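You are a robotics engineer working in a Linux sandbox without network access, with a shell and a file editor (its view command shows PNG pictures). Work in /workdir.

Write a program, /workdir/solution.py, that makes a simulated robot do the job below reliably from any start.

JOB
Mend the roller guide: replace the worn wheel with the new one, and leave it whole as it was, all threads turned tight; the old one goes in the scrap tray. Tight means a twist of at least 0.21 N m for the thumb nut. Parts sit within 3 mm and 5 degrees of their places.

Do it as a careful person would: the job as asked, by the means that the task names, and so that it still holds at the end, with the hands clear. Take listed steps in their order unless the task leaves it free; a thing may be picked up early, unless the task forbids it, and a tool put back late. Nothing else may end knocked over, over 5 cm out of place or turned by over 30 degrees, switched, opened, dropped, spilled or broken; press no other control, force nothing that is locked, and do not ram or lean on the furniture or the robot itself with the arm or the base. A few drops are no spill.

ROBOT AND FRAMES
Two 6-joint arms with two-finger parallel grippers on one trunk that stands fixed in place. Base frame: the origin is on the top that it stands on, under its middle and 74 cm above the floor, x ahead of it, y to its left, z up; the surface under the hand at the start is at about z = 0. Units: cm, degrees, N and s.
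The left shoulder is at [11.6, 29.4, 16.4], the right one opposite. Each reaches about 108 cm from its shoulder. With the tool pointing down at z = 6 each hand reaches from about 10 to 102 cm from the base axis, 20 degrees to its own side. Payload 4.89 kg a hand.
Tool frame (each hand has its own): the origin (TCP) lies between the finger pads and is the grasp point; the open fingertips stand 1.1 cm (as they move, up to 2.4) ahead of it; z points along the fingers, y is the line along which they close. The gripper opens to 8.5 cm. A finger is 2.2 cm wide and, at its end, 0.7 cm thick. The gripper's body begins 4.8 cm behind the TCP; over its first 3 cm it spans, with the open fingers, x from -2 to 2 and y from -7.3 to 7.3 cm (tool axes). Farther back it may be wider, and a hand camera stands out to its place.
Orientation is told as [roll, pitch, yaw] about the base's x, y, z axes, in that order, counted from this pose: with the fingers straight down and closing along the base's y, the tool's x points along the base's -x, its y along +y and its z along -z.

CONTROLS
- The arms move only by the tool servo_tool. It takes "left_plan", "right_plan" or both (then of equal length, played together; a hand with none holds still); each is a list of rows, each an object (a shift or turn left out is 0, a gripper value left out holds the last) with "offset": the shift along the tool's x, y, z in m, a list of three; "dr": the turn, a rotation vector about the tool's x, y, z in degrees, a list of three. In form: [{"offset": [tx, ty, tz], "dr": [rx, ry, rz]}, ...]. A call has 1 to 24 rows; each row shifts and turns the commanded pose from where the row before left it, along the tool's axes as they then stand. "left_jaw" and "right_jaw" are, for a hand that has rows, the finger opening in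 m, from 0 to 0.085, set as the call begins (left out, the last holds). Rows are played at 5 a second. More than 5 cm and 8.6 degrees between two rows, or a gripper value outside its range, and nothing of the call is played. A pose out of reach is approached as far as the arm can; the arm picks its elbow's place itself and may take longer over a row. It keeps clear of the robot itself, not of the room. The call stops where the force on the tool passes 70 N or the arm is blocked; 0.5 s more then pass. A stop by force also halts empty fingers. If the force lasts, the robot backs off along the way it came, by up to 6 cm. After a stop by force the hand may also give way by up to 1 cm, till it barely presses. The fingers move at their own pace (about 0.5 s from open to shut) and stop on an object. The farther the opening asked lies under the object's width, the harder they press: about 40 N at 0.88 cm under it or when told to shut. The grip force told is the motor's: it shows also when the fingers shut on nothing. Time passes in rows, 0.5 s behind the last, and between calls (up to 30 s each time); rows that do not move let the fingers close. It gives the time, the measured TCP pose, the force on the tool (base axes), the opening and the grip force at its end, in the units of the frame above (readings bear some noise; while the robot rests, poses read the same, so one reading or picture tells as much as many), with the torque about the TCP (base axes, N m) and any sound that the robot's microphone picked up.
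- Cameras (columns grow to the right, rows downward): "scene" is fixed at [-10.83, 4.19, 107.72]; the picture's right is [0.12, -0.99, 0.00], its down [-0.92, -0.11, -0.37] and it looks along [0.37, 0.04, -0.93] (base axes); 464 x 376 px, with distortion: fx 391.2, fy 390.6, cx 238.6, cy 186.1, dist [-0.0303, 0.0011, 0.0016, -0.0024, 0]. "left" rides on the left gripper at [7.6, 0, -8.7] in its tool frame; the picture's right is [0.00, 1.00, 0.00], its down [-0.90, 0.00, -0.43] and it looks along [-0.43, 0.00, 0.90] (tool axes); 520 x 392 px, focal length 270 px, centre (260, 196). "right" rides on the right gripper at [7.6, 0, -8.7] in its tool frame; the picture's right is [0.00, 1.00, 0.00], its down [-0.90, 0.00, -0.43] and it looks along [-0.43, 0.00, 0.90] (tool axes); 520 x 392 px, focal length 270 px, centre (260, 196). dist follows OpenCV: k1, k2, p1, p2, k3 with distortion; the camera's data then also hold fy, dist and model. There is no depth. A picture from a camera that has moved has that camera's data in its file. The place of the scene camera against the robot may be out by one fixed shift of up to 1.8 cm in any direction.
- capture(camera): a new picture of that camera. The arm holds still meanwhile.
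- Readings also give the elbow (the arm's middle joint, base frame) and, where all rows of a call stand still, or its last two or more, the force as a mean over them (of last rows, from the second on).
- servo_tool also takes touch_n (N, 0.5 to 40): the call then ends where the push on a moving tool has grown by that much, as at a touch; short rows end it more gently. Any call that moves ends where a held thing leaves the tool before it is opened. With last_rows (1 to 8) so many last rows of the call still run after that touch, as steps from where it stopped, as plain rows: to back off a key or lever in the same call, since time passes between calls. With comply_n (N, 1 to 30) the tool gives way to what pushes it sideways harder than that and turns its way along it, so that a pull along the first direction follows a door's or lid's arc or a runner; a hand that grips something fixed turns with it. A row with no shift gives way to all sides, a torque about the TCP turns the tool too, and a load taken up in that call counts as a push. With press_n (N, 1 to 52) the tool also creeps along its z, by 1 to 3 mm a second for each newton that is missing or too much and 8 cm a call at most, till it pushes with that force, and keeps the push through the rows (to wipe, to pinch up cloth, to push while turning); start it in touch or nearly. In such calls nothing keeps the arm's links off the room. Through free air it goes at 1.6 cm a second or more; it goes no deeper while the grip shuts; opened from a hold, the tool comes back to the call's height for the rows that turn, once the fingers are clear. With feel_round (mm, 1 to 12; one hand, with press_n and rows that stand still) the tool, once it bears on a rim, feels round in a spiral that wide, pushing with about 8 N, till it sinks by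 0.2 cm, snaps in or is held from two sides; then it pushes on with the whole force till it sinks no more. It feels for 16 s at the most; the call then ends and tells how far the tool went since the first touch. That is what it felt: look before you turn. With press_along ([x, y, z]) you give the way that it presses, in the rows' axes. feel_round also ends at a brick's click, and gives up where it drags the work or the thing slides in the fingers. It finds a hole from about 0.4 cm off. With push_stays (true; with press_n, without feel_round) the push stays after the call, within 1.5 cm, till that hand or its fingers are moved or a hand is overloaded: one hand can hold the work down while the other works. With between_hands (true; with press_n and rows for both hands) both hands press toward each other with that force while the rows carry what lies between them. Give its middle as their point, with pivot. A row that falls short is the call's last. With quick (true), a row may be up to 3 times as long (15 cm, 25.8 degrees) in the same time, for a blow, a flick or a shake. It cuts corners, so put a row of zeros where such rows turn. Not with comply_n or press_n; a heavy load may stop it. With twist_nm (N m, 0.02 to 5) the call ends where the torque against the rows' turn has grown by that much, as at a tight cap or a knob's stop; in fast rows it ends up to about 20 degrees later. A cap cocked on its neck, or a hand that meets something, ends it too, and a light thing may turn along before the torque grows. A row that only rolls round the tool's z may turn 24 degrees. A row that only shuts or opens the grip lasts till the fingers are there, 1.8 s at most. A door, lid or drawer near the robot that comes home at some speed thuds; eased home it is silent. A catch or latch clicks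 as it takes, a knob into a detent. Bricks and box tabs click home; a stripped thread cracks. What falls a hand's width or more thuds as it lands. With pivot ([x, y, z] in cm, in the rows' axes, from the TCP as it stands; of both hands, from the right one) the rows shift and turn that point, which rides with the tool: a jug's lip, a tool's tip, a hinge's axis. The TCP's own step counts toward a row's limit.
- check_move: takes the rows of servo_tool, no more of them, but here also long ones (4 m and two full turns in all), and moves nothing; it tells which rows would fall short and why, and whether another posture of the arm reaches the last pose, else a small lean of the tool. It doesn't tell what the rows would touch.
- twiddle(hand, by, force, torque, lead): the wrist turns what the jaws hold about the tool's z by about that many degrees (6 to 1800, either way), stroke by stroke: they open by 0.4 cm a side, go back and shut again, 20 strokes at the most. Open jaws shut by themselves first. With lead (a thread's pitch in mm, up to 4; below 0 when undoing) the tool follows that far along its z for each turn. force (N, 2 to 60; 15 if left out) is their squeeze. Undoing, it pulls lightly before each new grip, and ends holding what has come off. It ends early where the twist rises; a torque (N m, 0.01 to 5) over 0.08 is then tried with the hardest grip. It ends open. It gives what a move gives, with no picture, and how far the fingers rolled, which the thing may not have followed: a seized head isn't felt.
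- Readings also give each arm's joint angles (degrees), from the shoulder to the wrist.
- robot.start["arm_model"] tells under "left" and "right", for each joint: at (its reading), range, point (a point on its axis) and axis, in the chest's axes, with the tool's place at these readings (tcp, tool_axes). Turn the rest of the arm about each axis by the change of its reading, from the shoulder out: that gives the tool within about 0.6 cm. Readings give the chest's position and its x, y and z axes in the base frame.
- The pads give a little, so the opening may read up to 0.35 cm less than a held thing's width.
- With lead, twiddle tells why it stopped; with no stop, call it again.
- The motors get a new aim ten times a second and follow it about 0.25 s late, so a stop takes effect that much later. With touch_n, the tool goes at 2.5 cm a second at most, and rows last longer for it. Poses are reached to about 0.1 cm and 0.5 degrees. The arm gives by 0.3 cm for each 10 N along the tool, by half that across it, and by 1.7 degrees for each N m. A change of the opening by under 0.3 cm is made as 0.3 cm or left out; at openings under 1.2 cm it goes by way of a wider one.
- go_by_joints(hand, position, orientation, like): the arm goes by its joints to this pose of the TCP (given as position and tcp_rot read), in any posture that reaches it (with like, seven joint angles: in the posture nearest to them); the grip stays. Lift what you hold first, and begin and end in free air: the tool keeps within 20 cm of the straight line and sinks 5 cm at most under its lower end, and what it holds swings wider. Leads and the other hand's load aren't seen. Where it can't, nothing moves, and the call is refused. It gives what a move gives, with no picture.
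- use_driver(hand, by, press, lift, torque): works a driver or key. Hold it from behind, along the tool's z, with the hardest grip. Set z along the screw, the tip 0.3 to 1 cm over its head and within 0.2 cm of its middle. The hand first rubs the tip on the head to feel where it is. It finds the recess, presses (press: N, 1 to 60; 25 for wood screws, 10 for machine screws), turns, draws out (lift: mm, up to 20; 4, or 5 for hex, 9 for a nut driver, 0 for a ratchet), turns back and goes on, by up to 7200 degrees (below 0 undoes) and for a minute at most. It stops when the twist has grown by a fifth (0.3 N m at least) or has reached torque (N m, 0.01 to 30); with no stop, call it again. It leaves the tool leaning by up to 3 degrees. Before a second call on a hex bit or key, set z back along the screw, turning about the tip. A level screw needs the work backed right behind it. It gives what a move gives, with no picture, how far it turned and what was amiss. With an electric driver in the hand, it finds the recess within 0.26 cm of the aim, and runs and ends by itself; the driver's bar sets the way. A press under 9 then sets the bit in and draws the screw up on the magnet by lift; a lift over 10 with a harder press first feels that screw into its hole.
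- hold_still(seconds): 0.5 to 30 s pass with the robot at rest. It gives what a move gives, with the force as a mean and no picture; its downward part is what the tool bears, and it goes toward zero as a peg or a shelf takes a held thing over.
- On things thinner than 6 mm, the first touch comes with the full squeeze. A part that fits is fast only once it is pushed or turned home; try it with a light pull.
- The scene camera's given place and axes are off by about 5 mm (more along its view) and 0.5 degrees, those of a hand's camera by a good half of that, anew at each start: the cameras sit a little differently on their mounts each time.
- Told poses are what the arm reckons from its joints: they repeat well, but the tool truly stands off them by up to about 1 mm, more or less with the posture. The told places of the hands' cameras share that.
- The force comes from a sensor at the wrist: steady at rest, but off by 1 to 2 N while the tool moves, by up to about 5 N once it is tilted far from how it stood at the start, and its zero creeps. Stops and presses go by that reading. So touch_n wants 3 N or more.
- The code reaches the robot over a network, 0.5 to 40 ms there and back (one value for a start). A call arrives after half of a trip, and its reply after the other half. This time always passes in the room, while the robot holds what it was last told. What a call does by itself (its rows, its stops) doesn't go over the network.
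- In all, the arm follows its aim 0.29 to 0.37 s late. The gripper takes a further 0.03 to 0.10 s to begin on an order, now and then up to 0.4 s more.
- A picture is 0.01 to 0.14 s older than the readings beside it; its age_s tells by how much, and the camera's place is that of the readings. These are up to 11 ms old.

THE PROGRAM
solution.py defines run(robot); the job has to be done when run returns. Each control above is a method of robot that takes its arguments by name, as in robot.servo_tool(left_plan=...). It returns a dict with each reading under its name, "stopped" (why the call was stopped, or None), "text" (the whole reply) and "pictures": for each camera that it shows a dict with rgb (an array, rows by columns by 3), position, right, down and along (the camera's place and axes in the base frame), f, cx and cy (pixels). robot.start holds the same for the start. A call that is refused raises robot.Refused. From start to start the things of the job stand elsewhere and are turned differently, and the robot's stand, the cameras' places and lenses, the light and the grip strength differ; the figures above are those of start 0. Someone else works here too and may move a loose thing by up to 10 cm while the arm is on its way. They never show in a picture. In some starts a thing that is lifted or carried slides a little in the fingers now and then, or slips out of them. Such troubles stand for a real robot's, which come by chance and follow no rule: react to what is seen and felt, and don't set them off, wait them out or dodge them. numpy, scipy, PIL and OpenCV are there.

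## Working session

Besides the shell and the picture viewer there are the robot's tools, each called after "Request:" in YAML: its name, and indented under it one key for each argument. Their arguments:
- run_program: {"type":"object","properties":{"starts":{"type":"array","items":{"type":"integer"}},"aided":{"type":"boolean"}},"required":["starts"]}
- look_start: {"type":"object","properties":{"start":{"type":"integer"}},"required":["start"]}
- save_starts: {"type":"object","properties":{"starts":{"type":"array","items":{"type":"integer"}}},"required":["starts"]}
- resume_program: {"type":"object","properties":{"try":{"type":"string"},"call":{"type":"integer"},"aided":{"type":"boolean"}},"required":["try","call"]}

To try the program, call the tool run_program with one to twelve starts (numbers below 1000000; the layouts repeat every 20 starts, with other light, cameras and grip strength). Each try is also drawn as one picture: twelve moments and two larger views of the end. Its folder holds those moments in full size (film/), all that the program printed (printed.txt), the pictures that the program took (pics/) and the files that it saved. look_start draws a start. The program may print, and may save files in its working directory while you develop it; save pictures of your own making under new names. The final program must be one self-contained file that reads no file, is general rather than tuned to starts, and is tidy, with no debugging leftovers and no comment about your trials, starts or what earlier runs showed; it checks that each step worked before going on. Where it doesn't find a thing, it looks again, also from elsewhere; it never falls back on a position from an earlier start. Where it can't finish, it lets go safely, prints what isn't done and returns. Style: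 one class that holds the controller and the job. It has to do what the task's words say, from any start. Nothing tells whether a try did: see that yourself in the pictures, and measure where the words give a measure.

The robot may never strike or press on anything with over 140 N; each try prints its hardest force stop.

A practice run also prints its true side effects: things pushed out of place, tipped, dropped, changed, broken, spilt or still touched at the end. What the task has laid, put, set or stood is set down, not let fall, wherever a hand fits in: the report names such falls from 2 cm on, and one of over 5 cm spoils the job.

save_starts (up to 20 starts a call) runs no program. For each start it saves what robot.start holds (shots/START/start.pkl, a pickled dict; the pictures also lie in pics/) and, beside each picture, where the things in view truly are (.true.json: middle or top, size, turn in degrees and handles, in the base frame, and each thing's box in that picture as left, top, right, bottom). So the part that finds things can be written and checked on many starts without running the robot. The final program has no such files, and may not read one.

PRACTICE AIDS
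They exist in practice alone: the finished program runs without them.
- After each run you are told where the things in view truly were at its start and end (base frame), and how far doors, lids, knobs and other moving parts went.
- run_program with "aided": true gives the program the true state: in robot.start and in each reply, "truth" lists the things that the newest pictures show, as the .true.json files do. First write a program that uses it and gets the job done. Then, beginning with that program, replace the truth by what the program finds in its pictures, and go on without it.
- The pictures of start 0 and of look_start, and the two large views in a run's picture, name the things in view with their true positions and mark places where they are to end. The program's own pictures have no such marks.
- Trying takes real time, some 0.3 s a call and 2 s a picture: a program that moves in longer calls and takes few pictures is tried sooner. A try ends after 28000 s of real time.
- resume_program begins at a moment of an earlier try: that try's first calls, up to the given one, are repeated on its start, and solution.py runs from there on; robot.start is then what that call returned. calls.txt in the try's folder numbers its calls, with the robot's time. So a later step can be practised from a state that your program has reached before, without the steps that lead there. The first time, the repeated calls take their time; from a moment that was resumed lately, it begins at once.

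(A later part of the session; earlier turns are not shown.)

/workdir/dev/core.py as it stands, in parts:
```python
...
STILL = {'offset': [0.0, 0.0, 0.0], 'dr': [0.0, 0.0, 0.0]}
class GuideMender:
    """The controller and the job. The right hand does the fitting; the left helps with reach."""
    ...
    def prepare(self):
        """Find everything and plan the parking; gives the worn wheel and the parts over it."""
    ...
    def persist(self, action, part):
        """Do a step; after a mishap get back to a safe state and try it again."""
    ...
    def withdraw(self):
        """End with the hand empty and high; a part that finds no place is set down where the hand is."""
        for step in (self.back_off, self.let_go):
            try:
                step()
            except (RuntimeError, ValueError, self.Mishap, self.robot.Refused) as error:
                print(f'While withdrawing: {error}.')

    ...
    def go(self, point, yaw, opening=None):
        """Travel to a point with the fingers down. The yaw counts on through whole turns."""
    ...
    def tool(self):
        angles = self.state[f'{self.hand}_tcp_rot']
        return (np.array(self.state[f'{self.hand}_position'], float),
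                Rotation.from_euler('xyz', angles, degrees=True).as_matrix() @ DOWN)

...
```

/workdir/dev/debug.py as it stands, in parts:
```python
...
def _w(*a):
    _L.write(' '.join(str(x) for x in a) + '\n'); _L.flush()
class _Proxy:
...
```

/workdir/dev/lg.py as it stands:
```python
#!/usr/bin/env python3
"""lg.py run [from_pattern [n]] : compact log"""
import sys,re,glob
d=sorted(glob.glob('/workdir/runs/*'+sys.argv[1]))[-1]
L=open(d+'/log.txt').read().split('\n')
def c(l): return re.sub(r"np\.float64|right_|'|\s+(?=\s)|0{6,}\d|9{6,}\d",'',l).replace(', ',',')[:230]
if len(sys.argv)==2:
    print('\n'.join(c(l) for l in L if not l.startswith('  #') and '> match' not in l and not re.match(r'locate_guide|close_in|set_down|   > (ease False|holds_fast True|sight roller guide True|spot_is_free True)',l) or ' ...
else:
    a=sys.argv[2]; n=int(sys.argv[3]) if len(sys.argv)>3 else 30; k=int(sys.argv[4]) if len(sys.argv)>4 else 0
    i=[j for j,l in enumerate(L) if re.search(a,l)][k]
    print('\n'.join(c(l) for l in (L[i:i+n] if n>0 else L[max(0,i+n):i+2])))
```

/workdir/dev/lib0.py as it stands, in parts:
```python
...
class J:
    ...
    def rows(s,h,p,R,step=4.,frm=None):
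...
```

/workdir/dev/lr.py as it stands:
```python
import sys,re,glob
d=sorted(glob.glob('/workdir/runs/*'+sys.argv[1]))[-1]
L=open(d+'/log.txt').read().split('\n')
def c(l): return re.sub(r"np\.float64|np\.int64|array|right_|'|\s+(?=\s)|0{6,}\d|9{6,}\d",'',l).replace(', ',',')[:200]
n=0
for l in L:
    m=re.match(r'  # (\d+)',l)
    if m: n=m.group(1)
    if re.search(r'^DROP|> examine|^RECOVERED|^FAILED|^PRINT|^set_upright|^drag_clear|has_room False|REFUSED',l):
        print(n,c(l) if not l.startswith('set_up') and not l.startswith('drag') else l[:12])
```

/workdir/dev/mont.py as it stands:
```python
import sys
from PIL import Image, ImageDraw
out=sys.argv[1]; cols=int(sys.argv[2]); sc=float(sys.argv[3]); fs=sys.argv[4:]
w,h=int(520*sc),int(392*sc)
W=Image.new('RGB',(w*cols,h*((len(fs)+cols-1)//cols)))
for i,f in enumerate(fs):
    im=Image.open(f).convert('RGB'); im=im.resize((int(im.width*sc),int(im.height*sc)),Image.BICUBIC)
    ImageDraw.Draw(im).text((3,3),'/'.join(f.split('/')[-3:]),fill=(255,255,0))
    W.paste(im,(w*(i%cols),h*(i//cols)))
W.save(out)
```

```bash
cd /workdir/dev; cat > exp_bar.py <<'E'

def run(robot):
    import zlib
    rng = np.random.default_rng(zlib.crc32(robot.start['text'].encode()) + 7)
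    p = _Proxy(robot); p.m = m = GuideMender(p)
    play = GuideMender.play; go = GuideMender.go; state = {'go': False, 'armed': False}
    def go2(self, *a, **k):
        state['go'] = True
        try: return go(self, *a, **k)
        finally: state['go'] = False
    def play2(self, rows, jaw=None, **o):
        part = self.held
        if part is self.bar and state['go'] and len(rows) > 3 and state['armed']:
            state['armed'] = False
            k = int(rng.uniform(0.0, 1.0) * len(rows))
            if k: play(self, rows[:k])
            _w('DROP', part.name, self.tool()[0])
            self.held = None
            play(self, rows[k:k + 1], part.size[1] + 0.8)
            self.held = part
            return play(self, [STILL], part.size[1] - 0.7)
        return play(self, rows, jaw, **o)
    GuideMender.go, GuideMender.play = go2, play2
    global _print
    pr = _print
    _print = lambda *a: pr(a[0][:110]) if 'slipped' not in a[0] else None
    try:
        m.prepare()
        for nut in m.nuts: m.persist(m.set_aside, nut)
        for i in range(2):
            state['armed'] = True; m.persist(m.set_aside, m.bar)
            state['armed'] = True; m.persist(m.fit, m.bar)
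            pr('round', i, 'ok')
    except Exception:
        _w(_tb.format_exc()); pr(_tb.format_exc()[-200:])
    m.withdraw()
E
cd ..; cat dev/core.py dev/debug.py dev/exp_slip.py > solution.py; python -m py_compile solution.py && echo ok; rm -rf __pycache__; awk 'length>120' dev/core.py
```

```text
ok
```

Request:
run_program:
  starts: [125,130,137]
  aided: true

```text
start 125: the program ran to its end; ended at 2211 s after 1607 calls; force stops 0; side effects: lg low1 was dropped, not set down; lg worn was dropped, not set down; lg bar was dropped, not set down; picture: runs/025_start125/film.png
truly, at the start (base frame, cm): wheel middle [21.5, 17.4, 3.0], turned -90.0 degrees; wheel middle [21.5, 17.4, 7.0], turned -90.0 degrees; wheel middle [10.7, 20.5, 1.1], turned -76.0 degrees; wheel middle [21.5, 10.0, 7.0], turned -90.0 degrees; wheel middle [21.5, 2.6, 3.0], turned -90.0 degrees; wheel middle [21.5, 2.6, 7.0], turned -90.0 degrees; tie bar middle [21.5, 10.0, 8.8], turned -90.0 degrees; thumb nut middle [21.5, 23.2, 10.6], turned -90.0 degrees; thumb nut middle [21.5, -3.2, 10.6], turned -90.0 degrees; worn wheel middle [21.5, 10.0, 3.0], turned -90.0 degrees; scrap top [10.6, -12.1, 0.4], turned -90.0 degrees; leaflet middle [43.6, 1.3, 13.3], turned -97.0 degrees; guide base middle [21.5, 10.0, 5.1], turned -90.0 degrees; scrap tray middle [10.6, -12.1, 1.8], turned -90.0 degrees
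truly, at the end (base frame, cm): wheel middle [21.5, 17.4, 3.0], turned -90.0 degrees; wheel middle [21.5, 17.4, 7.0], turned -88.0 degrees; wheel middle [21.5, 9.9, 3.0], turned -89.0 degrees; black spacer middle [22.7, -1.2, 2.4], turned -91.0 degrees; wheel middle [7.1, 11.9, 1.1], turned -179.0 degrees; wheel middle [21.5, 2.6, 3.0], turned -90.0 degrees; wheel middle [21.5, 2.6, 7.0], turned -90.0 degrees; tie bar middle [28.1, -19.3, 0.6], turned -92.0 degrees; thumb nut middle [32.5, 31.0, 1.2], turned -79.0 degrees; thumb nut middle [41.5, -29.0, 1.2], turned -57.0 degrees; worn wheel middle [11.1, -11.7, 1.5], turned -180.0 degrees; scrap top [10.6, -12.1, 0.4], turned -90.0 degrees; guide base middle [21.5, 10.0, 5.1], turned -90.0 degrees; leaflet middle [43.6, 1.3, 13.3], turned -97.0 degrees; scrap tray middle [10.6, -12.1, 1.8], turned -90.0 degrees
With the new wheel: the fingers did not get it.
With the spacer: the fingers did not get it.
With the spacer: the fingers did not get it.
With the spacer: the fingers did not get it.
With the spacer: the fingers did not get it.
With the spacer: the fingers did not get it.
With the spacer: the fingers did not get it.
Stopped: too many mishaps with the spacer. Not done: fit the spacer; fit the upper wheel; fit the tie bar; fit

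start 130: the program ran to its end; ended at 1472 s after 1019 calls; force stops 0; side effects: lg bar was dropped, not set down; lg high1 was dropped, not set down; lg low1 was dropped, not set down; picture: runs/025_start130/film.png
truly, at the start (base frame, cm): wheel middle [26.5, 17.4, 3.0], turned -90.0 degrees; wheel middle [26.5, 17.4, 7.0], turned -90.0 degrees; wheel middle [15.8, 6.0, 1.1], turned -38.0 degrees; wheel middle [26.5, 10.0, 7.0], turned -90.0 degrees; wheel middle [26.5, 2.6, 3.0], turned -90.0 degrees; wheel middle [26.5, 2.6, 7.0], turned -90.0 degrees; tie bar middle [26.5, 10.0, 8.8], turned -90.0 degrees; thumb nut middle [26.5, 23.2, 10.6], turned -90.0 degrees; thumb nut middle [26.5, -3.2, 10.6], turned -90.0 degrees; worn wheel middle [26.5, 10.0, 3.0], turned -90.0 degrees; scrap top [39.9, -22.7, 0.4], turned -78.0 degrees; leaflet middle [53.5, 22.2, 13.3], turned -103.0 degrees; scrap tray middle [39.9, -22.7, 1.8], turned -78.0 degrees; tape measure middle [64.0, -42.0, 3.3], turned -70.0 degrees
truly, at the end (base frame, cm): wheel middle [26.4, 17.3, 3.0], turned -90.0 degrees; wheel middle [26.4, 17.3, 7.0], turned -90.0 degrees; wheel middle [26.4, 10.0, 3.0], turned 90.0 degrees; wheel middle [26.4, 9.9, 7.0], turned -68.0 degrees; wheel middle [26.3, 2.5, 3.0], turned -90.0 degrees; wheel middle [26.3, 2.5, 7.0], turned -90.0 degrees; tie bar middle [26.3, 9.9, 8.8], turned -90.0 degrees; thumb nut middle [26.4, 23.1, 10.6], turned 8.0 degrees; thumb nut middle [26.3, -3.3, 10.6], turned 18.0 degrees; worn wheel middle [40.2, -23.1, 1.5], turned -165.0 degrees; scrap top [39.9, -22.7, 0.4], turned -78.0 degrees; guide base middle [26.4, 9.9, 5.1], turned -90.0 degrees; leaflet middle [55.2, 22.3, 13.3], turned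 -98.0 degrees
With the upper wheel: the fingers did not get it.
With the new wheel: the fingers did not get it.
With the thumb nut 2: the fingers did not get it.
The guide is mended.

start 137: the program ran to its end; ended at 2212 s after 1675 calls; force stops 0; side effects: none; picture: runs/025_start137/film.png
truly, at the start (base frame, cm): wheel middle [31.5, 7.4, 3.0], turned -90.0 degrees; black spacer middle [31.5, 7.4, 5.0], turned -90.0 degrees; wheel middle [31.5, 7.4, 7.0], turned -90.0 degrees; wheel middle [30.5, 28.4, 1.1], turned -68.0 degrees; black spacer middle [31.5, 0.0, 5.0], turned -90.0 degrees; wheel middle [31.5, 0.0, 7.0], turned -90.0 degrees; wheel middle [31.5, -7.4, 3.0], turned -90.0 degrees; black spacer middle [31.5, -7.4, 5.0], turned -90.0 degrees; wheel middle [31.5, -7.4, 7.0], turned -90.0 degrees; tie bar middle [31.5, 0.0, 8.8], turned -90.0 degrees; thumb nut middle [31.5, 13.2, 10.6], turned -90.0 degrees; thumb nut middle [31.5, -13.2, 10.6], turned -90.0 degrees; worn wheel middle [31.5, 0.0, 3.0], turned -90.0 degrees; scrap top [25.1, -31.6, 0.4], turned -83.0 degrees; leaflet middle [62.7, 13.3, 13.3], turned -80.0 degrees; guide base middle [31.5, 0.0, 5.1], turned -90.0 degrees
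truly, at the end (base frame, cm): wheel middle [31.4, 7.4, 3.0], turned -90.0 degrees; black spacer middle [31.4, 7.4, 5.0], turned -90.0 degrees; wheel middle [31.4, 7.4, 7.0], turned -90.0 degrees; wheel middle [31.5, 0.0, 3.0], turned -69.0 degrees; black spacer middle [-1.4, 12.7, 0.9], turned -47.0 degrees; wheel middle [17.6, -0.5, 1.1], turned -91.0 degrees; wheel middle [31.4, -7.4, 3.0], turned -90.0 degrees; black spacer middle [31.4, -7.4, 5.0], turned -90.0 degrees; wheel middle [31.4, -7.4, 7.0], turned -90.0 degrees; tie bar middle [43.5, 0.5, 0.6], turned -92.0 degrees; thumb nut middle [19.0, 16.0, 1.2], turned -113.0 degrees; thumb nut middle [17.6, -12.4, 1.2], turned -42.0 degrees; worn wheel middle [25.7, -31.6, 1.5], turned -15.0 degrees; scrap top [25.1, -31.6, 0.4], turned -83.0 degrees; guide base middle [31.4, 0.0, 5.1], turned -90.0 degrees; leaflet middle [62.7, 13.3, 13.3], turned -80.0 degrees
With the new wheel: it has slid in the fingers.
With the spacer: the fingers did not get it.
With the spacer: the fingers did not get it.
With the spacer: the fingers did not get it.
With the spacer: the fingers did not get it.
With the spacer: the fingers did not get it.
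With the spacer: the fingers did not get it.
Stopped: too many mishaps with the spacer. Not done: fit the spacer; fit the upper wheel; fit the tie bar; fit
```

```bash
cd /workdir; for r in 125 137; do echo == $r; python dev/lr.py 025_start$r | grep -v 'PRINT Done' | head -24 | cut -c1-180; done; cat dev/lf.py; python dev/lf.py 025
```

```text
== 125
93 PRINT With the thumb nut 1: it slipped out of the fingers.
123  > examine thumb nut 1 [ 41.66 -29.03 0. ] (([ 41.58,-29.13,1.86]),0,0,4) TRUE [([41.5,-29.0,1.2],0,-57.0)]
205 DROP tie bar [27.8 1.86 32.09]
207 PRINT With the tie bar: it slipped out of the fingers.
236  > examine tie bar [28.07 2.09 0. ] (([28.06,2.08,1. ]),0,87.98564147949219,4) TRUE [([28.0,2.1,0.6],0,-92.0)]
236  > has_room False
236 drag_clear t
271  > examine tie bar [28.15 -7.39 0. ] (([28.15,-7.35,1. ]),0,88.07435607910156,4) TRUE [([28.0,-7.4,0.6],0,-92.0)]
271  > has_room False
271 drag_clear t
305  > examine tie bar [ 28.22 -19.41 0. ] (([ 28.06,-19.36,1. ]),0,87.8814697265625,3) TRUE [([28.1,-19.3,0.6],0,-92.0)]
324 PRINT With the upper wheel: it slipped out of the fingers.
352  > examine upper wheel [ 7.43 12.12 0. ] (([ 7.47,11.92,1.67]),0,0,4) TRUE [([7.4,12.0,1.1],0,-178.0)]
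385 DROP worn wheel [21.53 9.81 17.41]
387 PRINT With the worn wheel: it slipped out of the fingers.
412  > examine worn wheel [21.43 10.03 0. ] (([22.22,9.34,2.08]),53,80,3) TRUE [([21.5,10.0,3.0],0,-90.0)]
412 set_upright 
412 drag_clear w
441  > examine worn wheel [22.57 9.43 0. ] None TRUE [([21.5,10.0,3.0],0,-90.0)]
510 PRINT With the new wheel: the fingers did not get it.
537  > examine new wheel [13.19 27.64 0. ] (([13.07,27.53,1.64]),0,0,4) TRUE [([13.0,27.6,1.1],0,-75.0)]
552 DROP new wheel [19.24 16.26 17.52]
554 PRINT With the new wheel: it slipped out of the fingers.
579  > examine new wheel [12.12 14.28 0. ] (([12.15,14.19,1.6 ]),0,0,4) TRUE [([11.7,14.1,1.1],180,-149.0)]
== 137
171 DROP tie bar [35.44 0.32 15.95]
173 PRINT With the tie bar: it slipped out of the fingers.
199  > examine tie bar [36.71 0.49 0. ] (([36.66,0.57,1. ]),0,89.91455078125,3) TRUE [([36.6,0.3,0.6],0,-90.0)]
199  > has_room False
199 drag_clear t
228  > examine tie bar [43.53 0.66 0. ] (([43.44,0.56,1. ]),0,88.05132293701172,3) TRUE [([43.5,0.5,0.6],0,-92.0)]
265 DROP spacer [28.13 2.71 17.44]
267 PRINT With the spacer: it slipped out of the fingers.
292  > examine spacer [23.56 2.83 0. ] (([23.61,2.73,1.15]),0,0,4) TRUE [([23.6,2.6,0.9],180,-91.0)]
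342 PRINT With the new wheel: it has slid in the fingers.
394 DROP spacer [28.18 1.36 17.49]
396 PRINT With the spacer: it slipped out of the fingers.
421  > examine spacer [34.35 5.88 0. ] None TRUE [([31.4,7.4,5.0],0,-90.0)]
437  > examine spacer [ 31.95 -11.42 0. ] None TRUE []
458  > examine spacer [30.87 14.3 0. ] None TRUE []
474  > examine spacer [ 30.76 -14.15 0. ] None TRUE []
494  > examine spacer [33.34 13.89 0. ] None TRUE []
510  > examine spacer [ 32.95 -13.99 0. ] None TRUE []
530  > examine spacer [34.19 1.67 0. ] None TRUE []
546  > examine spacer [34.15 -5. 0. ] None TRUE [([31.4,-7.4,5.0],0,-90.0)]
563  > examine spacer [32.56 10.99 0. ] None TRUE [([31.4,7.4,5.0],0,-90.0)]
579  > examine spacer [ 31.83 -17.29 0. ] None TRUE []
611  > examine spacer [30.25 17.42 0. ] None TRUE []
625 PRINT With the spacer: the fingers did not get it.
import pickle,glob,sys,numpy as np
for d in sorted(sum([glob.glob(f'/workdir/runs/{r}*') for r in sys.argv[1:]],[])):
    try: T=pickle.load(open(d+'/truth.pkl','rb'))
    except: continue
    last=None
    for t in T:
        for x in t[3] or []:
            if x['name']=='leaflet':
                c=np.array(x['centre'])
                if last is not None and np.linalg.norm(c-last[1])>0.15: print(d[-12:],last[0],'->',t[0],last[1],c,x['yaw'],x['size'])
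                last=(t[0],c)
025_start130 598 -> 618 [53.5 22.2 13.3] [55.2 22.3 13.3] -98.0 [42.0, 19.3, 26.5]
```

```bash
cd /workdir; python dev/lr.py 025_start125 | grep -v 'PRINT Done' | sed -n '25,44p' | cut -c1-180; python dev/lg.py 025_start130 '# 598 ' 34 | cut -c1-175;  python dev/lg.py 025_start125 '# 412 cap' 16 | cut -c1-175
```

```text
579  > has_room False
579 set_upright 
619  > examine new wheel [23.96 35.24 0. ] (([23.9 ,35.12,1.53]),0,0,4) TRUE [([23.7,35.3,1.1],180,-44.0)]
666 DROP spacer [22.73 -1.3 17.53]
668 PRINT With the spacer: it slipped out of the fingers.
693  > examine spacer [22.48 -1.96 0. ] None TRUE []
710  > examine spacer [23.93 15.49 0. ] None TRUE []
727  > examine spacer [21.23 29.44 0. ] None TRUE []
753  > examine spacer [23.74 26.01 0. ] None TRUE []
773  > examine spacer [24. 4.9 0. ] None TRUE []
789  > examine spacer [22.03 -5.55 0. ] None TRUE []
809  > examine spacer [21.81 24.15 0. ] None TRUE []
837 PRINT With the spacer: the fingers did not get it.
862  > examine spacer [22.76 -1.46 0. ] None TRUE []
879  > examine spacer [21.42 27.72 0. ] None TRUE []
900  > examine spacer [20.82 23.85 0. ] None TRUE []
922  > examine spacer [23.16 24.04 0. ] None TRUE []
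943  > examine spacer [24.43 4.44 0. ] None TRUE []
959  > examine spacer [22.09 -7.43 0. ] None TRUE []
991 PRINT With the spacer: the fingers did not get it.
 # 598 capture
 > match roller guide [26.45 6.83 0. ] [ 0. 0. 89.99] 0.45
 > match roller guide [26.45 9.88 0. ] [ 0. 0. 89.98] 0.66
 > sight roller guide True [26.45 9.88 0. ] 89.98
pick_up tie bar right 
 # 599 check every row is in reach
 > grasp_yaw 30.2
 # 600 833.3 r 7 {jaw: 0.05} [24.94,-15.51,10.81] [0.4,-0.1,30.4] F [0.2,0.2,2.1] T [-0.04,0.07,0.03] w 4.96 0.0 
 # 601 834.1 r 1 [24.95,-15.46,9.65] [-0.2,0.2,30.3] F [0.4,0.3,1.9] T [-0.04,0.08,0.03] w 4.96 0.1 
 # 602 835.0 r 1 [24.94,-15.47,9.65] [-0.1,0.1,30.3] F [0.31,0.34,1.89] T [-0.05,0.11,0.03] w 4.96 0.1 
 # 603 capture
 > match tie bar [ 27.75 -13.84 0. ] [ 0. 0. 30.03] 0.56
 > match tie bar [ 24.93 -15.47 0. ] [ 0. 0. 30.03] 0.84
 > sight tie bar True [ 24.93 -15.47 0. ] 30.03
close_in tie bar [ 24.93 -15.47 0. ] 30.031339258976388 3.0 
 # 604 836.7 r 5 [25.05,-15.47,5.58] [-0.1,0.1,29.8] F [0.52,0.42,1.62] T [-0.03,0.04,0.04] w 4.96 0.0 
 # 605 837.9 r 3 [24.95,-15.48,5.57] [-0.1,0.1,29.8] F [0.29,-0.01,1.66] T [0.01,0.08,0.04] w 4.96 0.2 
 # 606 839.7 r 6 {touch_n: 8} [24.91,-15.5,2.62] [-0.1,0.2,29.8] F [0.6,0.1,2.0] T [-0.03,0.11,0.02] w 4.96 0.0 
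 # 607 841.4 r 1 {jaw: (0.020)} [24.89,-15.51,2.63] [-0.2,0.1,29.8] F [0.3,0.03,2.92] T [-0.18,0.31,0.05] w 2.81 33.4 
 # 608 capture
 TRUE held tie bar [-0.15 0.05 2.03] tilt 0 yaw -150.0
 > match tie bar [ 24.97 -15.5 0.02] [-0.2 -0.45 29.8 ] 0.57
 > see_in_hand (array([-0.08,-0.02,2.61]),array([-0. ,-0.55,0. ])) grasp [-0.06 0. 2.63]
 # 609 842.5 r 2 [24.9,-15.54,7.64] [-0.2,0.0,29.8] F [0.6,0.0,-1.1] T [-0.01,0.14,0.04] w 2.81 33.5 
slide_on 
present 89.98305800412113 
 # 610 843.3 r 1 [24.91,-15.49,11.02] [-0.2,0.0,29.8] F [0.8,0.0,-1.6] T [0.0,0.13,0.01] w 2.81 33.0 
 # 611 844.7 r 4 [26.89,-5.27,16.04] [0.4,0.0,54.9] F [0.3,0.2,-1.2] T [-0.03,0.05,0.0] w 2.81 33.3 
DROP tie bar [26.89 -5.27 16.04]
 # 612 846.2 r 1 {jaw: (0.036)} [27.12,-2.36,16.05] [0.4,-0.1,62.2] F [0.7,-0.6,1.4] T [0.1,0.11,0.02] w 3.55 0.0 
 # 613 847.2 r 1 {jaw: (0.020)} [27.12,-2.36,16.05] [0.4,-0.1,62.2] F [0.64,-0.49,1.37] T [0.07,0.11,0.02] w 2.07 0.0 
PRINT With the tie bar: it slipped out of the fingers.
back_off 
 # 614 848.2 r 1 {jaw: 0.0306} [27.12,-2.36,16.05] [0.4,-0.1,62.2] F [0.61,-0.51,1.35] T [0.07,0.07,0.02] w 3.07 0.0 
 # 412 capture
 > resting_pose (53,80,(0.13163364572558256))
 > examine worn wheel [21.43 10.03 0. ] (array([22.22,9.34,2.08]),53,80,3) TRUE [([21.5,10.0,3.0],0,-90.0)]
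set_upright worn wheel view 
drag_clear worn wheel view 
 # 413 633.7 r 24 {jaw: 0.015} [21.68,11.13,16.74] [0.0,-0.3,110.1] F [-0.1,-0.3,0.5] T [0.06,-0.01,0.02] w 1.52 0.0 
 # 414 636.2 r 9 {jaw: 0.015} [22.21,9.28,16.48] [-0.1,0.0,-179.9] F [0.0,-0.5,0.1] T [0.09,0.0,0.01] w 1.48 0.1 
 # 415 637.1 r 1 [22.21,9.28,16.5] [-0.1,0.0,-179.9] F [-0.14,-0.55,0.06] T [0.09,-0.03,0.01] w 1.48 0.0 
 # 416 640.2 r 24 {touch_n: 5} [22.23,9.3,11.38] [-0.2,-0.1,-179.9] F [-0.6,-0.6,1.7] T [0.14,0.03,0.01] w 1.52 0.3 STOP 
 # 417 641.5 r 3 {press_n: 4} [22.23,9.33,11.38] [-0.2,0.0,-179.9] F [-0.74,-0.9,3.85] T [0.16,0.07,0.01] w 1.48 0.1 
 # 418 647.0 r 24 {press_n: 4} [29.23,9.29,8.45] [-0.1,0.0,-179.9] F [-0.2,-0.4,0.1] T [0.07,0.01,0.01] w 1.48 0.0 
 # 419 648.5 r 4 [29.19,9.31,16.46] [-0.2,0.0,-179.9] F [0.1,-0.4,-0.6] T [0.1,0.03,0.0] w 1.52 0.0 
 # 420 check every row is in reach
 # 421 651.5 r 11 {jaw: 0.085} [29.89,3.45,30.51] [-0.1,-0.2,96.9] F [0.0,-0.2,-0.1] T [0.04,0.0,0.01] w 8.53 0.0 
 # 422 652.4 r 1 [29.89,3.45,30.5] [0.0,-0.1,97.0] F [-0.11,-0.45,-0.02] T [0.05,-0.01,0.0] w 8.53 0.0 
 # 423 capture
```

```bash
cd /workdir; cp dev/core.py dev/core_v8.py; cat dev/core.py dev/debug.py dev/exp_bar.py > solution.py; python -m py_compile solution.py && echo ok; rm -rf __pycache__
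```

```text
ok
```

Request:
run_program:
  starts: [150,152,153,156,158,160,165,169]
  aided: true

```text
start 150: the program ran to its end; ended at 1003 s after 705 calls; force stops 0; side effects: none; picture: runs/026_start150/film.png
truly, at the start (base frame, cm): wheel middle [26.5, 17.4, 3.0], turned -90.0 degrees; wheel middle [26.5, 17.4, 7.0], turned -90.0 degrees; wheel middle [15.8, 6.0, 1.1], turned -38.0 degrees; wheel middle [26.5, 10.0, 7.0], turned -90.0 degrees; wheel middle [26.5, 2.6, 3.0], turned -90.0 degrees; wheel middle [26.5, 2.6, 7.0], turned -90.0 degrees; tie bar middle [26.5, 10.0, 8.8], turned -90.0 degrees; thumb nut middle [26.5, 23.2, 10.6], turned -90.0 degrees; thumb nut middle [26.5, -3.2, 10.6], turned -90.0 degrees; worn wheel middle [26.5, 10.0, 3.0], turned -90.0 degrees; scrap top [39.9, -22.7, 0.4], turned -78.0 degrees; leaflet middle [53.5, 22.2, 13.3], turned -103.0 degrees; scrap tray middle [39.9, -22.7, 1.8], turned -78.0 degrees; tape measure middle [64.0, -42.0, 3.3], turned -70.0 degrees
truly, at the end (base frame, cm): wheel middle [26.4, 17.4, 3.0], turned -90.0 degrees; wheel middle [26.4, 17.4, 7.0], turned -90.0 degrees; wheel middle [15.8, 6.0, 1.1], turned -38.0 degrees; wheel middle [26.4, 10.0, 7.0], turned -90.0 degrees; wheel middle [26.4, 2.6, 3.0], turned -90.0 degrees; wheel middle [26.4, 2.6, 7.0], turned -90.0 degrees; tie bar middle [36.7, 3.4, 1.5], turned -112.0 degrees; thumb nut middle [34.0, 29.5, 1.2], turned -76.0 degrees; worn wheel middle [26.4, 10.0, 3.0], turned -90.0 degrees; guide base middle [26.4, 10.0, 5.1], turned -90.0 degrees; leaflet middle [53.6, 22.2, 13.3], turned -103.0 degrees
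round 0 ok
With the tie bar: the fingers did not get it.
With the tie bar: the fingers did not get it.
With the tie bar: the fingers did not get it.
With the tie bar: the fingers did not get it.
With the tie bar: the fingers did not get it.
With the tie bar: the fingers did not get it.
              ~~~~~~~~~^^^^^^^^^^^^^^^^^^^^
  File "solution.py", line 116, in persist
    raise RuntimeError(f'too many mishaps with the {part.name}')
RuntimeError: too many mishaps with the tie bar

start 152: the program ran to its end; ended at 752 s after 482 calls; force stops 0; side effects: none; picture: runs/026_start152/film.png
truly, at the start (base frame, cm): wheel middle [21.5, 7.4, 3.0], turned -90.0 degrees; wheel middle [21.5, 7.4, 7.0], turned -90.0 degrees; wheel middle [33.5, 9.2, 1.1], turned -22.0 degrees; wheel middle [21.5, 0.0, 7.0], turned -90.0 degrees; wheel middle [21.5, -7.4, 3.0], turned -90.0 degrees; wheel middle [21.5, -7.4, 7.0], turned -90.0 degrees; tie bar middle [21.5, 0.0, 8.8], turned -90.0 degrees; thumb nut middle [21.5, 13.2, 10.6], turned -90.0 degrees; thumb nut middle [21.5, -13.2, 10.6], turned -90.0 degrees; worn wheel middle [21.5, 0.0, 3.0], turned -90.0 degrees; scrap top [28.8, -30.8, 0.4], turned -78.0 degrees; leaflet middle [51.6, 11.1, 13.3], turned -91.0 degrees; tape measure middle [59.0, -52.0, 3.3], turned -70.0 degrees; scrap tray middle [28.8, -30.8, 1.8], turned -78.0 degrees
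truly, at the end (base frame, cm): wheel middle [21.5, 5.9, 3.0], turned -92.0 degrees; wheel middle [21.5, 5.9, 7.0], turned -91.0 degrees; wheel middle [36.4, 9.3, 1.1], turned -7.0 degrees; wheel middle [21.3, -1.5, 7.0], turned -126.0 degrees; wheel middle [21.2, -8.9, 3.0], turned -95.0 degrees; wheel middle [21.2, -8.9, 7.0], turned 117.0 degrees; tie bar middle [21.3, -1.6, 8.8], turned -91.0 degrees; thumb nut middle [29.4, 20.6, 1.2], turned -75.0 degrees; worn wheel middle [21.3, -1.5, 3.0], turned -120.0 degrees; scrap top [28.9, -30.9, 0.4], turned -79.0 degrees; guide base middle [21.3, -1.5, 5.1], turned -91.0 degrees; leaflet middle [51.6, 11.1, 13.3], turned -91.0 degrees; scrap tray middle [28.9, -30.9, 1.8], turned -79.0 degrees
round 0 ok
round 1 ok

start 153: the program ran to its end; ended at 788 s after 567 calls; force stops 0; side effects: lg bar was dropped, not set down; picture: runs/026_start153/film.png
truly, at the start (base frame, cm): wheel middle [26.5, 12.4, 3.0], turned -90.0 degrees; wheel middle [26.5, 12.4, 7.0], turned -90.0 degrees; wheel middle [37.9, 13.7, 1.1], turned -136.0 degrees; wheel middle [26.5, 5.0, 7.0], turned -90.0 degrees; wheel middle [26.5, -2.4, 3.0], turned -90.0 degrees; wheel middle [26.5, -2.4, 7.0], turned -90.0 degrees; tie bar middle [26.5, 5.0, 8.8], turned -90.0 degrees; thumb nut middle [26.5, 18.2, 10.6], turned -90.0 degrees; thumb nut middle [26.5, -8.2, 10.6], turned -90.0 degrees; worn wheel middle [26.5, 5.0, 3.0], turned -90.0 degrees; scrap top [14.3, -23.2, 0.4], turned -123.0 degrees; leaflet middle [55.4, 14.5, 13.3], turned -85.0 degrees; tape measure middle [64.0, -47.0, 3.3], turned -70.0 degrees; guide base middle [26.5, 5.0, 5.1], turned -90.0 degrees
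truly, at the end (base frame, cm): wheel middle [26.4, 12.4, 3.0], turned -90.0 degrees; wheel middle [26.4, 12.4, 7.0], turned -90.0 degrees; wheel middle [37.9, 13.7, 1.1], turned -136.0 degrees; wheel middle [26.5, 5.0, 7.0], turned -90.0 degrees; wheel middle [26.5, -2.4, 3.0], turned -90.0 degrees; wheel middle [26.5, -2.4, 7.0], turned -90.0 degrees; tie bar middle [26.4, 5.0, 8.8], turned -90.0 degrees; thumb nut middle [34.2, 25.1, 1.2], turned -77.0 degrees; thumb nut middle [29.5, -17.1, 1.2], turned -53.0 degrees; worn wheel middle [26.4, 5.0, 3.0], turned -90.0 degrees; scrap top [14.3, -23.2, 0.4], turned -123.0 degrees; guide base middle [26.4, 5.0, 5.1], turned -90.0 degrees; leaflet middle [55.4, 14.5, 13.3], turned -85.0 degrees; scrap tray middle [14.3, -23.2, 1.8], turned -123.0 degrees
round 0 ok
round 1 ok

start 156: the program ran to its end; ended at 697 s after 457 calls; force stops 0; side effects: none; picture: runs/026_start156/film.png
truly, at the start (base frame, cm): wheel middle [31.5, 2.4, 3.0], turned -90.0 degrees; wheel middle [31.5, 2.4, 7.0], turned -90.0 degrees; wheel middle [24.7, 16.9, 1.1], turned -94.0 degrees; wheel middle [31.5, -5.0, 7.0], turned -90.0 degrees; wheel middle [31.5, -12.4, 3.0], turned -90.0 degrees; wheel middle [31.5, -12.4, 7.0], turned -90.0 degrees; tie bar middle [31.5, -5.0, 8.8], turned -90.0 degrees; thumb nut middle [31.5, 8.2, 10.6], turned -90.0 degrees; thumb nut middle [31.5, -18.2, 10.6], turned -90.0 degrees; worn wheel middle [31.5, -5.0, 3.0], turned -90.0 degrees; scrap top [30.7, -33.4, 0.4], turned -65.0 degrees; leaflet middle [59.2, -11.3, 13.3], turned -80.0 degrees; guide base middle [31.5, -5.0, 5.1], turned -90.0 degrees; tape measure middle [69.0, -57.0, 3.3], turned -70.0 degrees
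truly, at the end (base frame, cm): wheel middle [31.4, 2.4, 3.0], turned -90.0 degrees; wheel middle [31.4, 2.4, 7.0], turned -90.0 degrees; wheel middle [24.7, 16.9, 1.1], turned -94.0 degrees; wheel middle [31.4, -5.0, 7.0], turned -90.0 degrees; wheel middle [31.4, -12.4, 3.0], turned -90.0 degrees; wheel middle [31.4, -12.4, 7.0], turned -90.0 degrees; tie bar middle [31.4, -5.0, 8.8], turned -90.0 degrees; thumb nut middle [31.1, 23.6, 1.2], turned -66.0 degrees; thumb nut middle [23.8, -23.7, 1.3], turned 111.0 degrees; worn wheel middle [31.4, -5.0, 3.0], turned -90.0 degrees; scrap top [30.7, -33.4, 0.4], turned -65.0 degrees; guide base middle [31.4, -5.0, 5.1], turned -90.0 degrees; leaflet middle [59.2, -11.3, 13.3], turned -80.0 degrees; scrap tray middle [30.7, -33.4, 1.8], turned -65.0 degrees
round 0 ok
round 1 ok

start 158: the program ran to its end; ended at 681 s after 468 calls; force stops 0; side effects: none; picture: runs/026_start158/film.png
truly, at the start (base frame, cm): wheel middle [26.5, 7.4, 3.0], turned -90.0 degrees; wheel middle [26.5, 7.4, 7.0], turned -90.0 degrees; wheel middle [15.5, -1.7, 1.1], turned 96.0 degrees; wheel middle [26.5, 0.0, 7.0], turned -90.0 degrees; wheel middle [26.5, -7.4, 3.0], turned -90.0 degrees; wheel middle [26.5, -7.4, 7.0], turned -90.0 degrees; tie bar middle [26.5, 0.0, 8.8], turned -90.0 degrees; thumb nut middle [26.5, 13.2, 10.6], turned -90.0 degrees; thumb nut middle [26.5, -13.2, 10.6], turned -90.0 degrees; worn wheel middle [26.5, 0.0, 3.0], turned -90.0 degrees; scrap top [19.4, -30.4, 0.4], turned -86.0 degrees; leaflet middle [57.5, -9.9, 13.3], turned -105.0 degrees; tape measure middle [64.0, -52.0, 3.3], turned -70.0 degrees
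truly, at the end (base frame, cm): wheel middle [26.4, 7.4, 3.0], turned -90.0 degrees; wheel middle [26.4, 7.4, 7.0], turned -90.0 degrees; wheel middle [15.5, -1.7, 1.1], turned 96.0 degrees; wheel middle [26.4, 0.0, 7.0], turned -90.0 degrees; wheel middle [26.4, -7.4, 3.0], turned -90.0 degrees; wheel middle [26.4, -7.4, 7.0], turned -90.0 degrees; tie bar middle [26.4, 0.1, 8.8], turned -90.0 degrees; thumb nut middle [34.1, 20.6, 1.2], turned -71.0 degrees; thumb nut middle [34.0, -21.5, 1.2], turned -46.0 degrees; worn wheel middle [26.4, 0.0, 3.0], turned -90.0 degrees; scrap top [19.4, -30.4, 0.4], turned -86.0 degrees; guide base middle [26.4, 0.0, 5.1], turned -90.0 degrees; leaflet middle [57.5, -9.9, 13.3], turned -105.0 degrees; scrap tray middle [19.4, -30.4, 1.8], turned -86.0 degrees
round 0 ok
round 1 ok

start 160: the program ran to its end; ended at 885 s after 615 calls; force stops 0; side effects: none; picture: runs/026_start160/film.png
truly, at the start (base frame, cm): wheel middle [26.5, 17.4, 3.0], turned -90.0 degrees; wheel middle [26.5, 17.4, 7.0], turned -90.0 degrees; wheel middle [26.5, 10.0, 7.0], turned -90.0 degrees; wheel middle [26.5, 2.6, 3.0], turned -90.0 degrees; wheel middle [26.5, 2.6, 7.0], turned -90.0 degrees; tie bar middle [26.5, 10.0, 8.8], turned -90.0 degrees; thumb nut middle [26.5, 23.2, 10.6], turned -90.0 degrees; thumb nut middle [26.5, -3.2, 10.6], turned -90.0 degrees; worn wheel middle [26.5, 10.0, 3.0], turned -90.0 degrees; scrap top [19.8, -21.6, 0.4], turned -93.0 degrees; leaflet middle [48.3, 18.3, 13.3], turned -75.0 degrees; tape measure middle [64.0, -42.0, 3.3], turned -70.0 degrees; guide base middle [26.5, 10.0, 5.1], turned -90.0 degrees
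truly, at the end (base frame, cm): wheel middle [26.5, 17.4, 3.0], turned -90.0 degrees; wheel middle [26.5, 17.4, 7.0], turned -90.0 degrees; wheel middle [12.9, 27.8, 1.1], turned 24.0 degrees; wheel middle [26.5, 10.0, 7.0], turned -90.0 degrees; wheel middle [26.5, 2.6, 3.0], turned -90.0 degrees; wheel middle [26.5, 2.6, 7.0], turned -90.0 degrees; tie bar middle [26.5, 10.0, 8.8], turned -90.0 degrees; thumb nut middle [46.1, -12.6, 1.2], turned -76.0 degrees; thumb nut middle [34.1, -18.6, 1.2], turned -58.0 degrees; worn wheel middle [26.5, 10.0, 3.0], turned -90.0 degrees; scrap top [19.8, -21.6, 0.4], turned -93.0 degrees; guide base middle [26.5, 10.0, 5.1], turned -90.0 degrees; leaflet middle [48.3, 18.3, 13.3], turned -75.0 degrees; scrap tray middle [19.8, -21.6, 1.8], turned -93.0 degrees
round 0 ok
round 1 ok

start 165: the program ran to its end; ended at 1048 s after 663 calls; force stops 0; side effects: none; picture: runs/026_start165/film.png
truly, at the start (base frame, cm): wheel middle [21.5, 17.4, 3.0], turned -90.0 degrees; wheel middle [21.5, 17.4, 7.0], turned -90.0 degrees; wheel middle [10.7, 20.5, 1.1], turned -76.0 degrees; wheel middle [21.5, 10.0, 7.0], turned -90.0 degrees; wheel middle [21.5, 2.6, 3.0], turned -90.0 degrees; wheel middle [21.5, 2.6, 7.0], turned -90.0 degrees; tie bar middle [21.5, 10.0, 8.8], turned -90.0 degrees; thumb nut middle [21.5, 23.2, 10.6], turned -90.0 degrees; thumb nut middle [21.5, -3.2, 10.6], turned -90.0 degrees; worn wheel middle [21.5, 10.0, 3.0], turned -90.0 degrees; scrap top [10.6, -12.1, 0.4], turned -90.0 degrees; leaflet middle [43.6, 1.3, 13.3], turned -97.0 degrees; guide base middle [21.5, 10.0, 5.1], turned -90.0 degrees
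truly, at the end (base frame, cm): wheel middle [21.6, 16.2, 3.0], turned -91.0 degrees; wheel middle [21.6, 16.2, 7.0], turned -91.0 degrees; wheel middle [10.7, 20.5, 1.1], turned -76.0 degrees; wheel middle [21.4, 8.9, 7.0], turned -91.0 degrees; wheel middle [21.3, 1.5, 3.0], turned -118.0 degrees; wheel middle [21.3, 1.5, 7.0], turned -151.0 degrees; tie bar middle [26.3, -23.2, 1.4], turned -91.0 degrees; thumb nut middle [32.6, 31.0, 1.2], turned -173.0 degrees; thumb nut middle [41.4, -28.8, 1.2], turned -65.0 degrees; worn wheel middle [21.4, 8.9, 3.0], turned -91.0 degrees; scrap top [10.6, -12.1, 0.4], turned -90.0 degrees; scrap tray middle [10.6, -12.1, 1.8], turned -90.0 degrees; leaflet middle [44.3, 1.3, 13.3], turned -95.0 degrees
round 0 ok
lf.recover(part)
    ~~~~~~~~~~~~^^^^^^
  File "solution.py", line 327, in recover
    raise RuntimeError(f'the {part.name} cannot be stood upright')
RuntimeError: the tie bar cannot be stood upright

start 169: the program ran to its end; ended at 699 s after 483 calls; force stops 0; side effects: none; picture: runs/026_start169/film.png
truly, at the start (base frame, cm): wheel middle [26.5, 12.4, 3.0], turned -90.0 degrees; wheel middle [26.5, 12.4, 7.0], turned -90.0 degrees; wheel middle [37.0, 27.0, 1.1], turned 0.0 degrees; wheel middle [26.5, 5.0, 7.0], turned -90.0 degrees; wheel middle [26.5, -2.4, 3.0], turned -90.0 degrees; wheel middle [26.5, -2.4, 7.0], turned -90.0 degrees; tie bar middle [26.5, 5.0, 8.8], turned -90.0 degrees; thumb nut middle [26.5, 18.2, 10.6], turned -90.0 degrees; thumb nut middle [26.5, -8.2, 10.6], turned -90.0 degrees; worn wheel middle [26.5, 5.0, 3.0], turned -90.0 degrees; scrap top [20.5, -28.8, 0.4], turned -66.0 degrees; leaflet middle [48.1, -4.4, 13.3], turned -99.0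 degrees; guide base middle [26.5, 5.0, 5.1], turned -90.0 degrees
truly, at the end (base frame, cm): wheel middle [26.4, 12.4, 3.0], turned -90.0 degrees; wheel middle [26.4, 12.4, 7.0], turned -90.0 degrees; wheel middle [37.0, 27.0, 1.1], turned 0.0 degrees; wheel middle [26.4, 5.0, 7.0], turned -90.0 degrees; wheel middle [26.4, -2.4, 3.0], turned -90.0 degrees; wheel middle [26.4, -2.4, 7.0], turned -90.0 degrees; tie bar middle [26.5, 5.0, 8.8], turned -90.0 degrees; thumb nut middle [34.0, 34.1, 1.2], turned -75.0 degrees; thumb nut middle [20.6, -15.4, 1.2], turned -54.0 degrees; worn wheel middle [26.4, 5.0, 3.0], turned -90.0 degrees; scrap top [20.5, -28.8, 0.4], turned -66.0 degrees; guide base middle [26.4, 5.0, 5.1], turned -90.0 degrees; leaflet middle [48.1, -4.4, 13.3], turned -99.0 degrees
round 0 ok
round 1 ok
```

```bash
cd /workdir; for r in 150 165 152; do echo == $r; python dev/lr.py 026_start$r | grep -v 'slipped' | cut -c1-150 | head -34; done; python - <<'E'
from PIL import Image
import glob
fs=[]
for r,ks in (('150',(-16,-14,-11)),('165',(-8,-5,-2))):
    F=sorted(glob.glob(f'/workdir/runs/026_start{r}/pics/*_right.png'),key=lambda f:int(f.split('/')[-1].split('_')[0]))
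    fs+=[F[k] for k in ks]
import subprocess; subprocess.run(['python','dev/mont.py','dev/m.png','3','0.9']+fs)
E
```

```text
== 150
171 DROP tie bar [ 25.48 -13.59 14.48]
199  > examine tie bar [ 25.56 -13.66 0. ] (([ 25.55,-13.53,1. ]),0,34.162330627441406,4) TRUE [([25.6,-13.7,0.6],0,-146.0)]
215 DROP tie bar [ 25.52 -13.82 14.04]
243  > examine tie bar [ 25.4 -13.63 0. ] (([ 25.48,-13.5 ,1. ]),0,33.239990234375,3) TRUE [([25.5,-13.6,0.6],0,-146.0)]
288 DROP tie bar [27.01 3.74 15.97]
323  > examine tie bar [37.41 2.8 0. ] None TRUE [([36.7,3.4,1.5],123,-112.0)]
360 PRINT With the tie bar: the fingers did not get it.
418  > examine tie bar [37.98 3.96 0. ] None TRUE [([36.7,3.4,1.5],123,-112.0)]
433 PRINT With the tie bar: the fingers did not get it.
481  > examine tie bar [37.4 2.72 0. ] None TRUE [([36.7,3.4,1.5],123,-112.0)]
504 PRINT With the tie bar: the fingers did not get it.
541  > examine tie bar [38.26 5.1 0. ] None TRUE [([36.7,3.4,1.5],123,-112.0)]
573  > examine tie bar [45.78 30.94 0. ] None TRUE []
600 PRINT With the tie bar: the fingers did not get it.
652 PRINT With the tie bar: the fingers did not get it.
701 PRINT With the tie bar: the fingers did not get it.
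== 165
178 DROP tie bar [23.3 8.25 23.06]
209  > examine tie bar [28.59 5.18 0. ] (([28.59,5.17,1. ]),0,91.77151560783386,4) TRUE [([28.4,5.0,0.6],0,-88.0)]
209  > has_room False
209 drag_clear t
244  > examine tie bar [28.64 -6.52 0. ] (([28.49,-6.62,1. ]),0,91.73611783981323,3) TRUE [([28.4,-6.6,0.6],0,-88.0)]
244  > has_room False
244 drag_clear t
278  > examine tie bar [ 28.75 -20.56 0. ] (([ 28.6 ,-20.56,1. ]),0,91.67007803916931,3) TRUE [([28.5,-20.6,0.6],0,-88.0)]
297 DROP tie bar [ 28.6 -20.56 14.82]
329  > examine tie bar [ 28.16 -20.59 0. ] (([ 28.18,-20.59,1. ]),0,91.01178634166718,3) TRUE [([28.0,-20.6,0.6],0,-89.0)]
374 DROP tie bar [28.18 1.82 32.51]
405  > examine tie bar [26.97 1.99 0. ] (([27.12,1.82,1. ]),0,94.36960124969482,2) TRUE [([26.9,1.1,1.4],90,-86.0)]
405 drag_clear t
437  > examine tie bar [26.98 2.19 0. ] (([26.77,1.54,1. ]),0,92.59994673728943,2) TRUE [([26.7,0.9,1.4],90,-88.0)]
437 drag_clear t
468  > examine tie bar [26.72 2.15 0. ] (([26.52,1.49,1. ]),0,90.9691988825798,2) TRUE [([26.4,0.8,1.4],90,-89.0)]
468 drag_clear t
500  > examine tie bar [ 26.88 -11.25 0. ] (([ 26.87,-11.29,1. ]),0,91.02059948444366,2) TRUE [([26.6,-12.0,1.4],90,-89.0)]
500 drag_clear t
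541  > examine tie bar [ 27.16 -12.65 0. ] (([ 26.47,-12.71,1. ]),0,90.95321971178055,3) TRUE [([26.8,-12.9,1.4],90,-89.0)]
541 drag_clear t
581  > examine tie bar [ 26.89 -13.07 0. ] (([ 26.81,-12.24,1. ]),0,90.19582809507847,3) TRUE [([26.5,-12.9,1.4],90,-90.0)]
581 drag_clear t
622  > examine tie bar [ 27.08 -14.1 0. ] (([ 26.32,-12.88,1. ]),0,90.33892786502838,2) TRUE [([26.7,-13.1,1.4],90,-90.0)]
622 drag_clear t
653  > examine tie bar [ 26.48 -22.74 0. ] (([ 26.52,-21.74,1. ]),0,89.27375793457031,3) TRUE [([26.1,-23.1,1.4],90,-91.0)]
653 drag_clear t
== 152
170 DROP tie bar [21.33 -0.21 16.49]
198  > examine tie bar [27.13 -0.2 0. ] (([27.09,-0.12,1. ]),0,91.02793872356415,3) TRUE [([27.2,-0.2,0.6],0,-89.0)]
198  > has_room False
198 drag_clear t
227  > examine tie bar [26.89 -4.11 0. ] (([26.9,-4.1,1. ]),0,91.38440954685211,3) TRUE [([27.0,-4.3,0.6],0,-89.0)]
227  > has_room False
227 drag_clear t
260  > examine tie bar [ 38.39 -10.41 0. ] (([ 38.26,-10.52,1. ]),0,91.39988017082214,3) TRUE [([38.3,-10.5,0.6],0,-89.0)]
278 DROP tie bar [ 38.3 -10.51 18.03]
309  > examine tie bar [ 38.13 -10.56 0. ] (([ 37.98,-10.68,1. ]),0,87.15994262695312,3) TRUE [([38.1,-10.6,0.6],0,-93.0)]
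347 DROP tie bar [ 35.5 -11.1 25.43]
377  > examine tie bar [ 35.46 -10.99 0. ] (([ 35.42,-11.1 ,1. ]),0,109.81399154663086,3) TRUE [([35.5,-11.0,0.6],0,-70.0)]
393 DROP tie bar [31.74 -7.82 14.94]
421  > examine tie bar [31.35 -7.67 0. ] (([31.37,-7.55,1. ]),0,105.76454639434814,3) TRUE [([31.4,-7.7,0.6],0,-74.0)]
421  > has_room False
421 drag_clear t
453  > examine tie bar [ 38.86 -15.22 0. ] (([ 38.79,-15.46,1. ]),0,105.87322044372559,3) TRUE [([38.8,-15.3,0.6],0,-74.0)]
```

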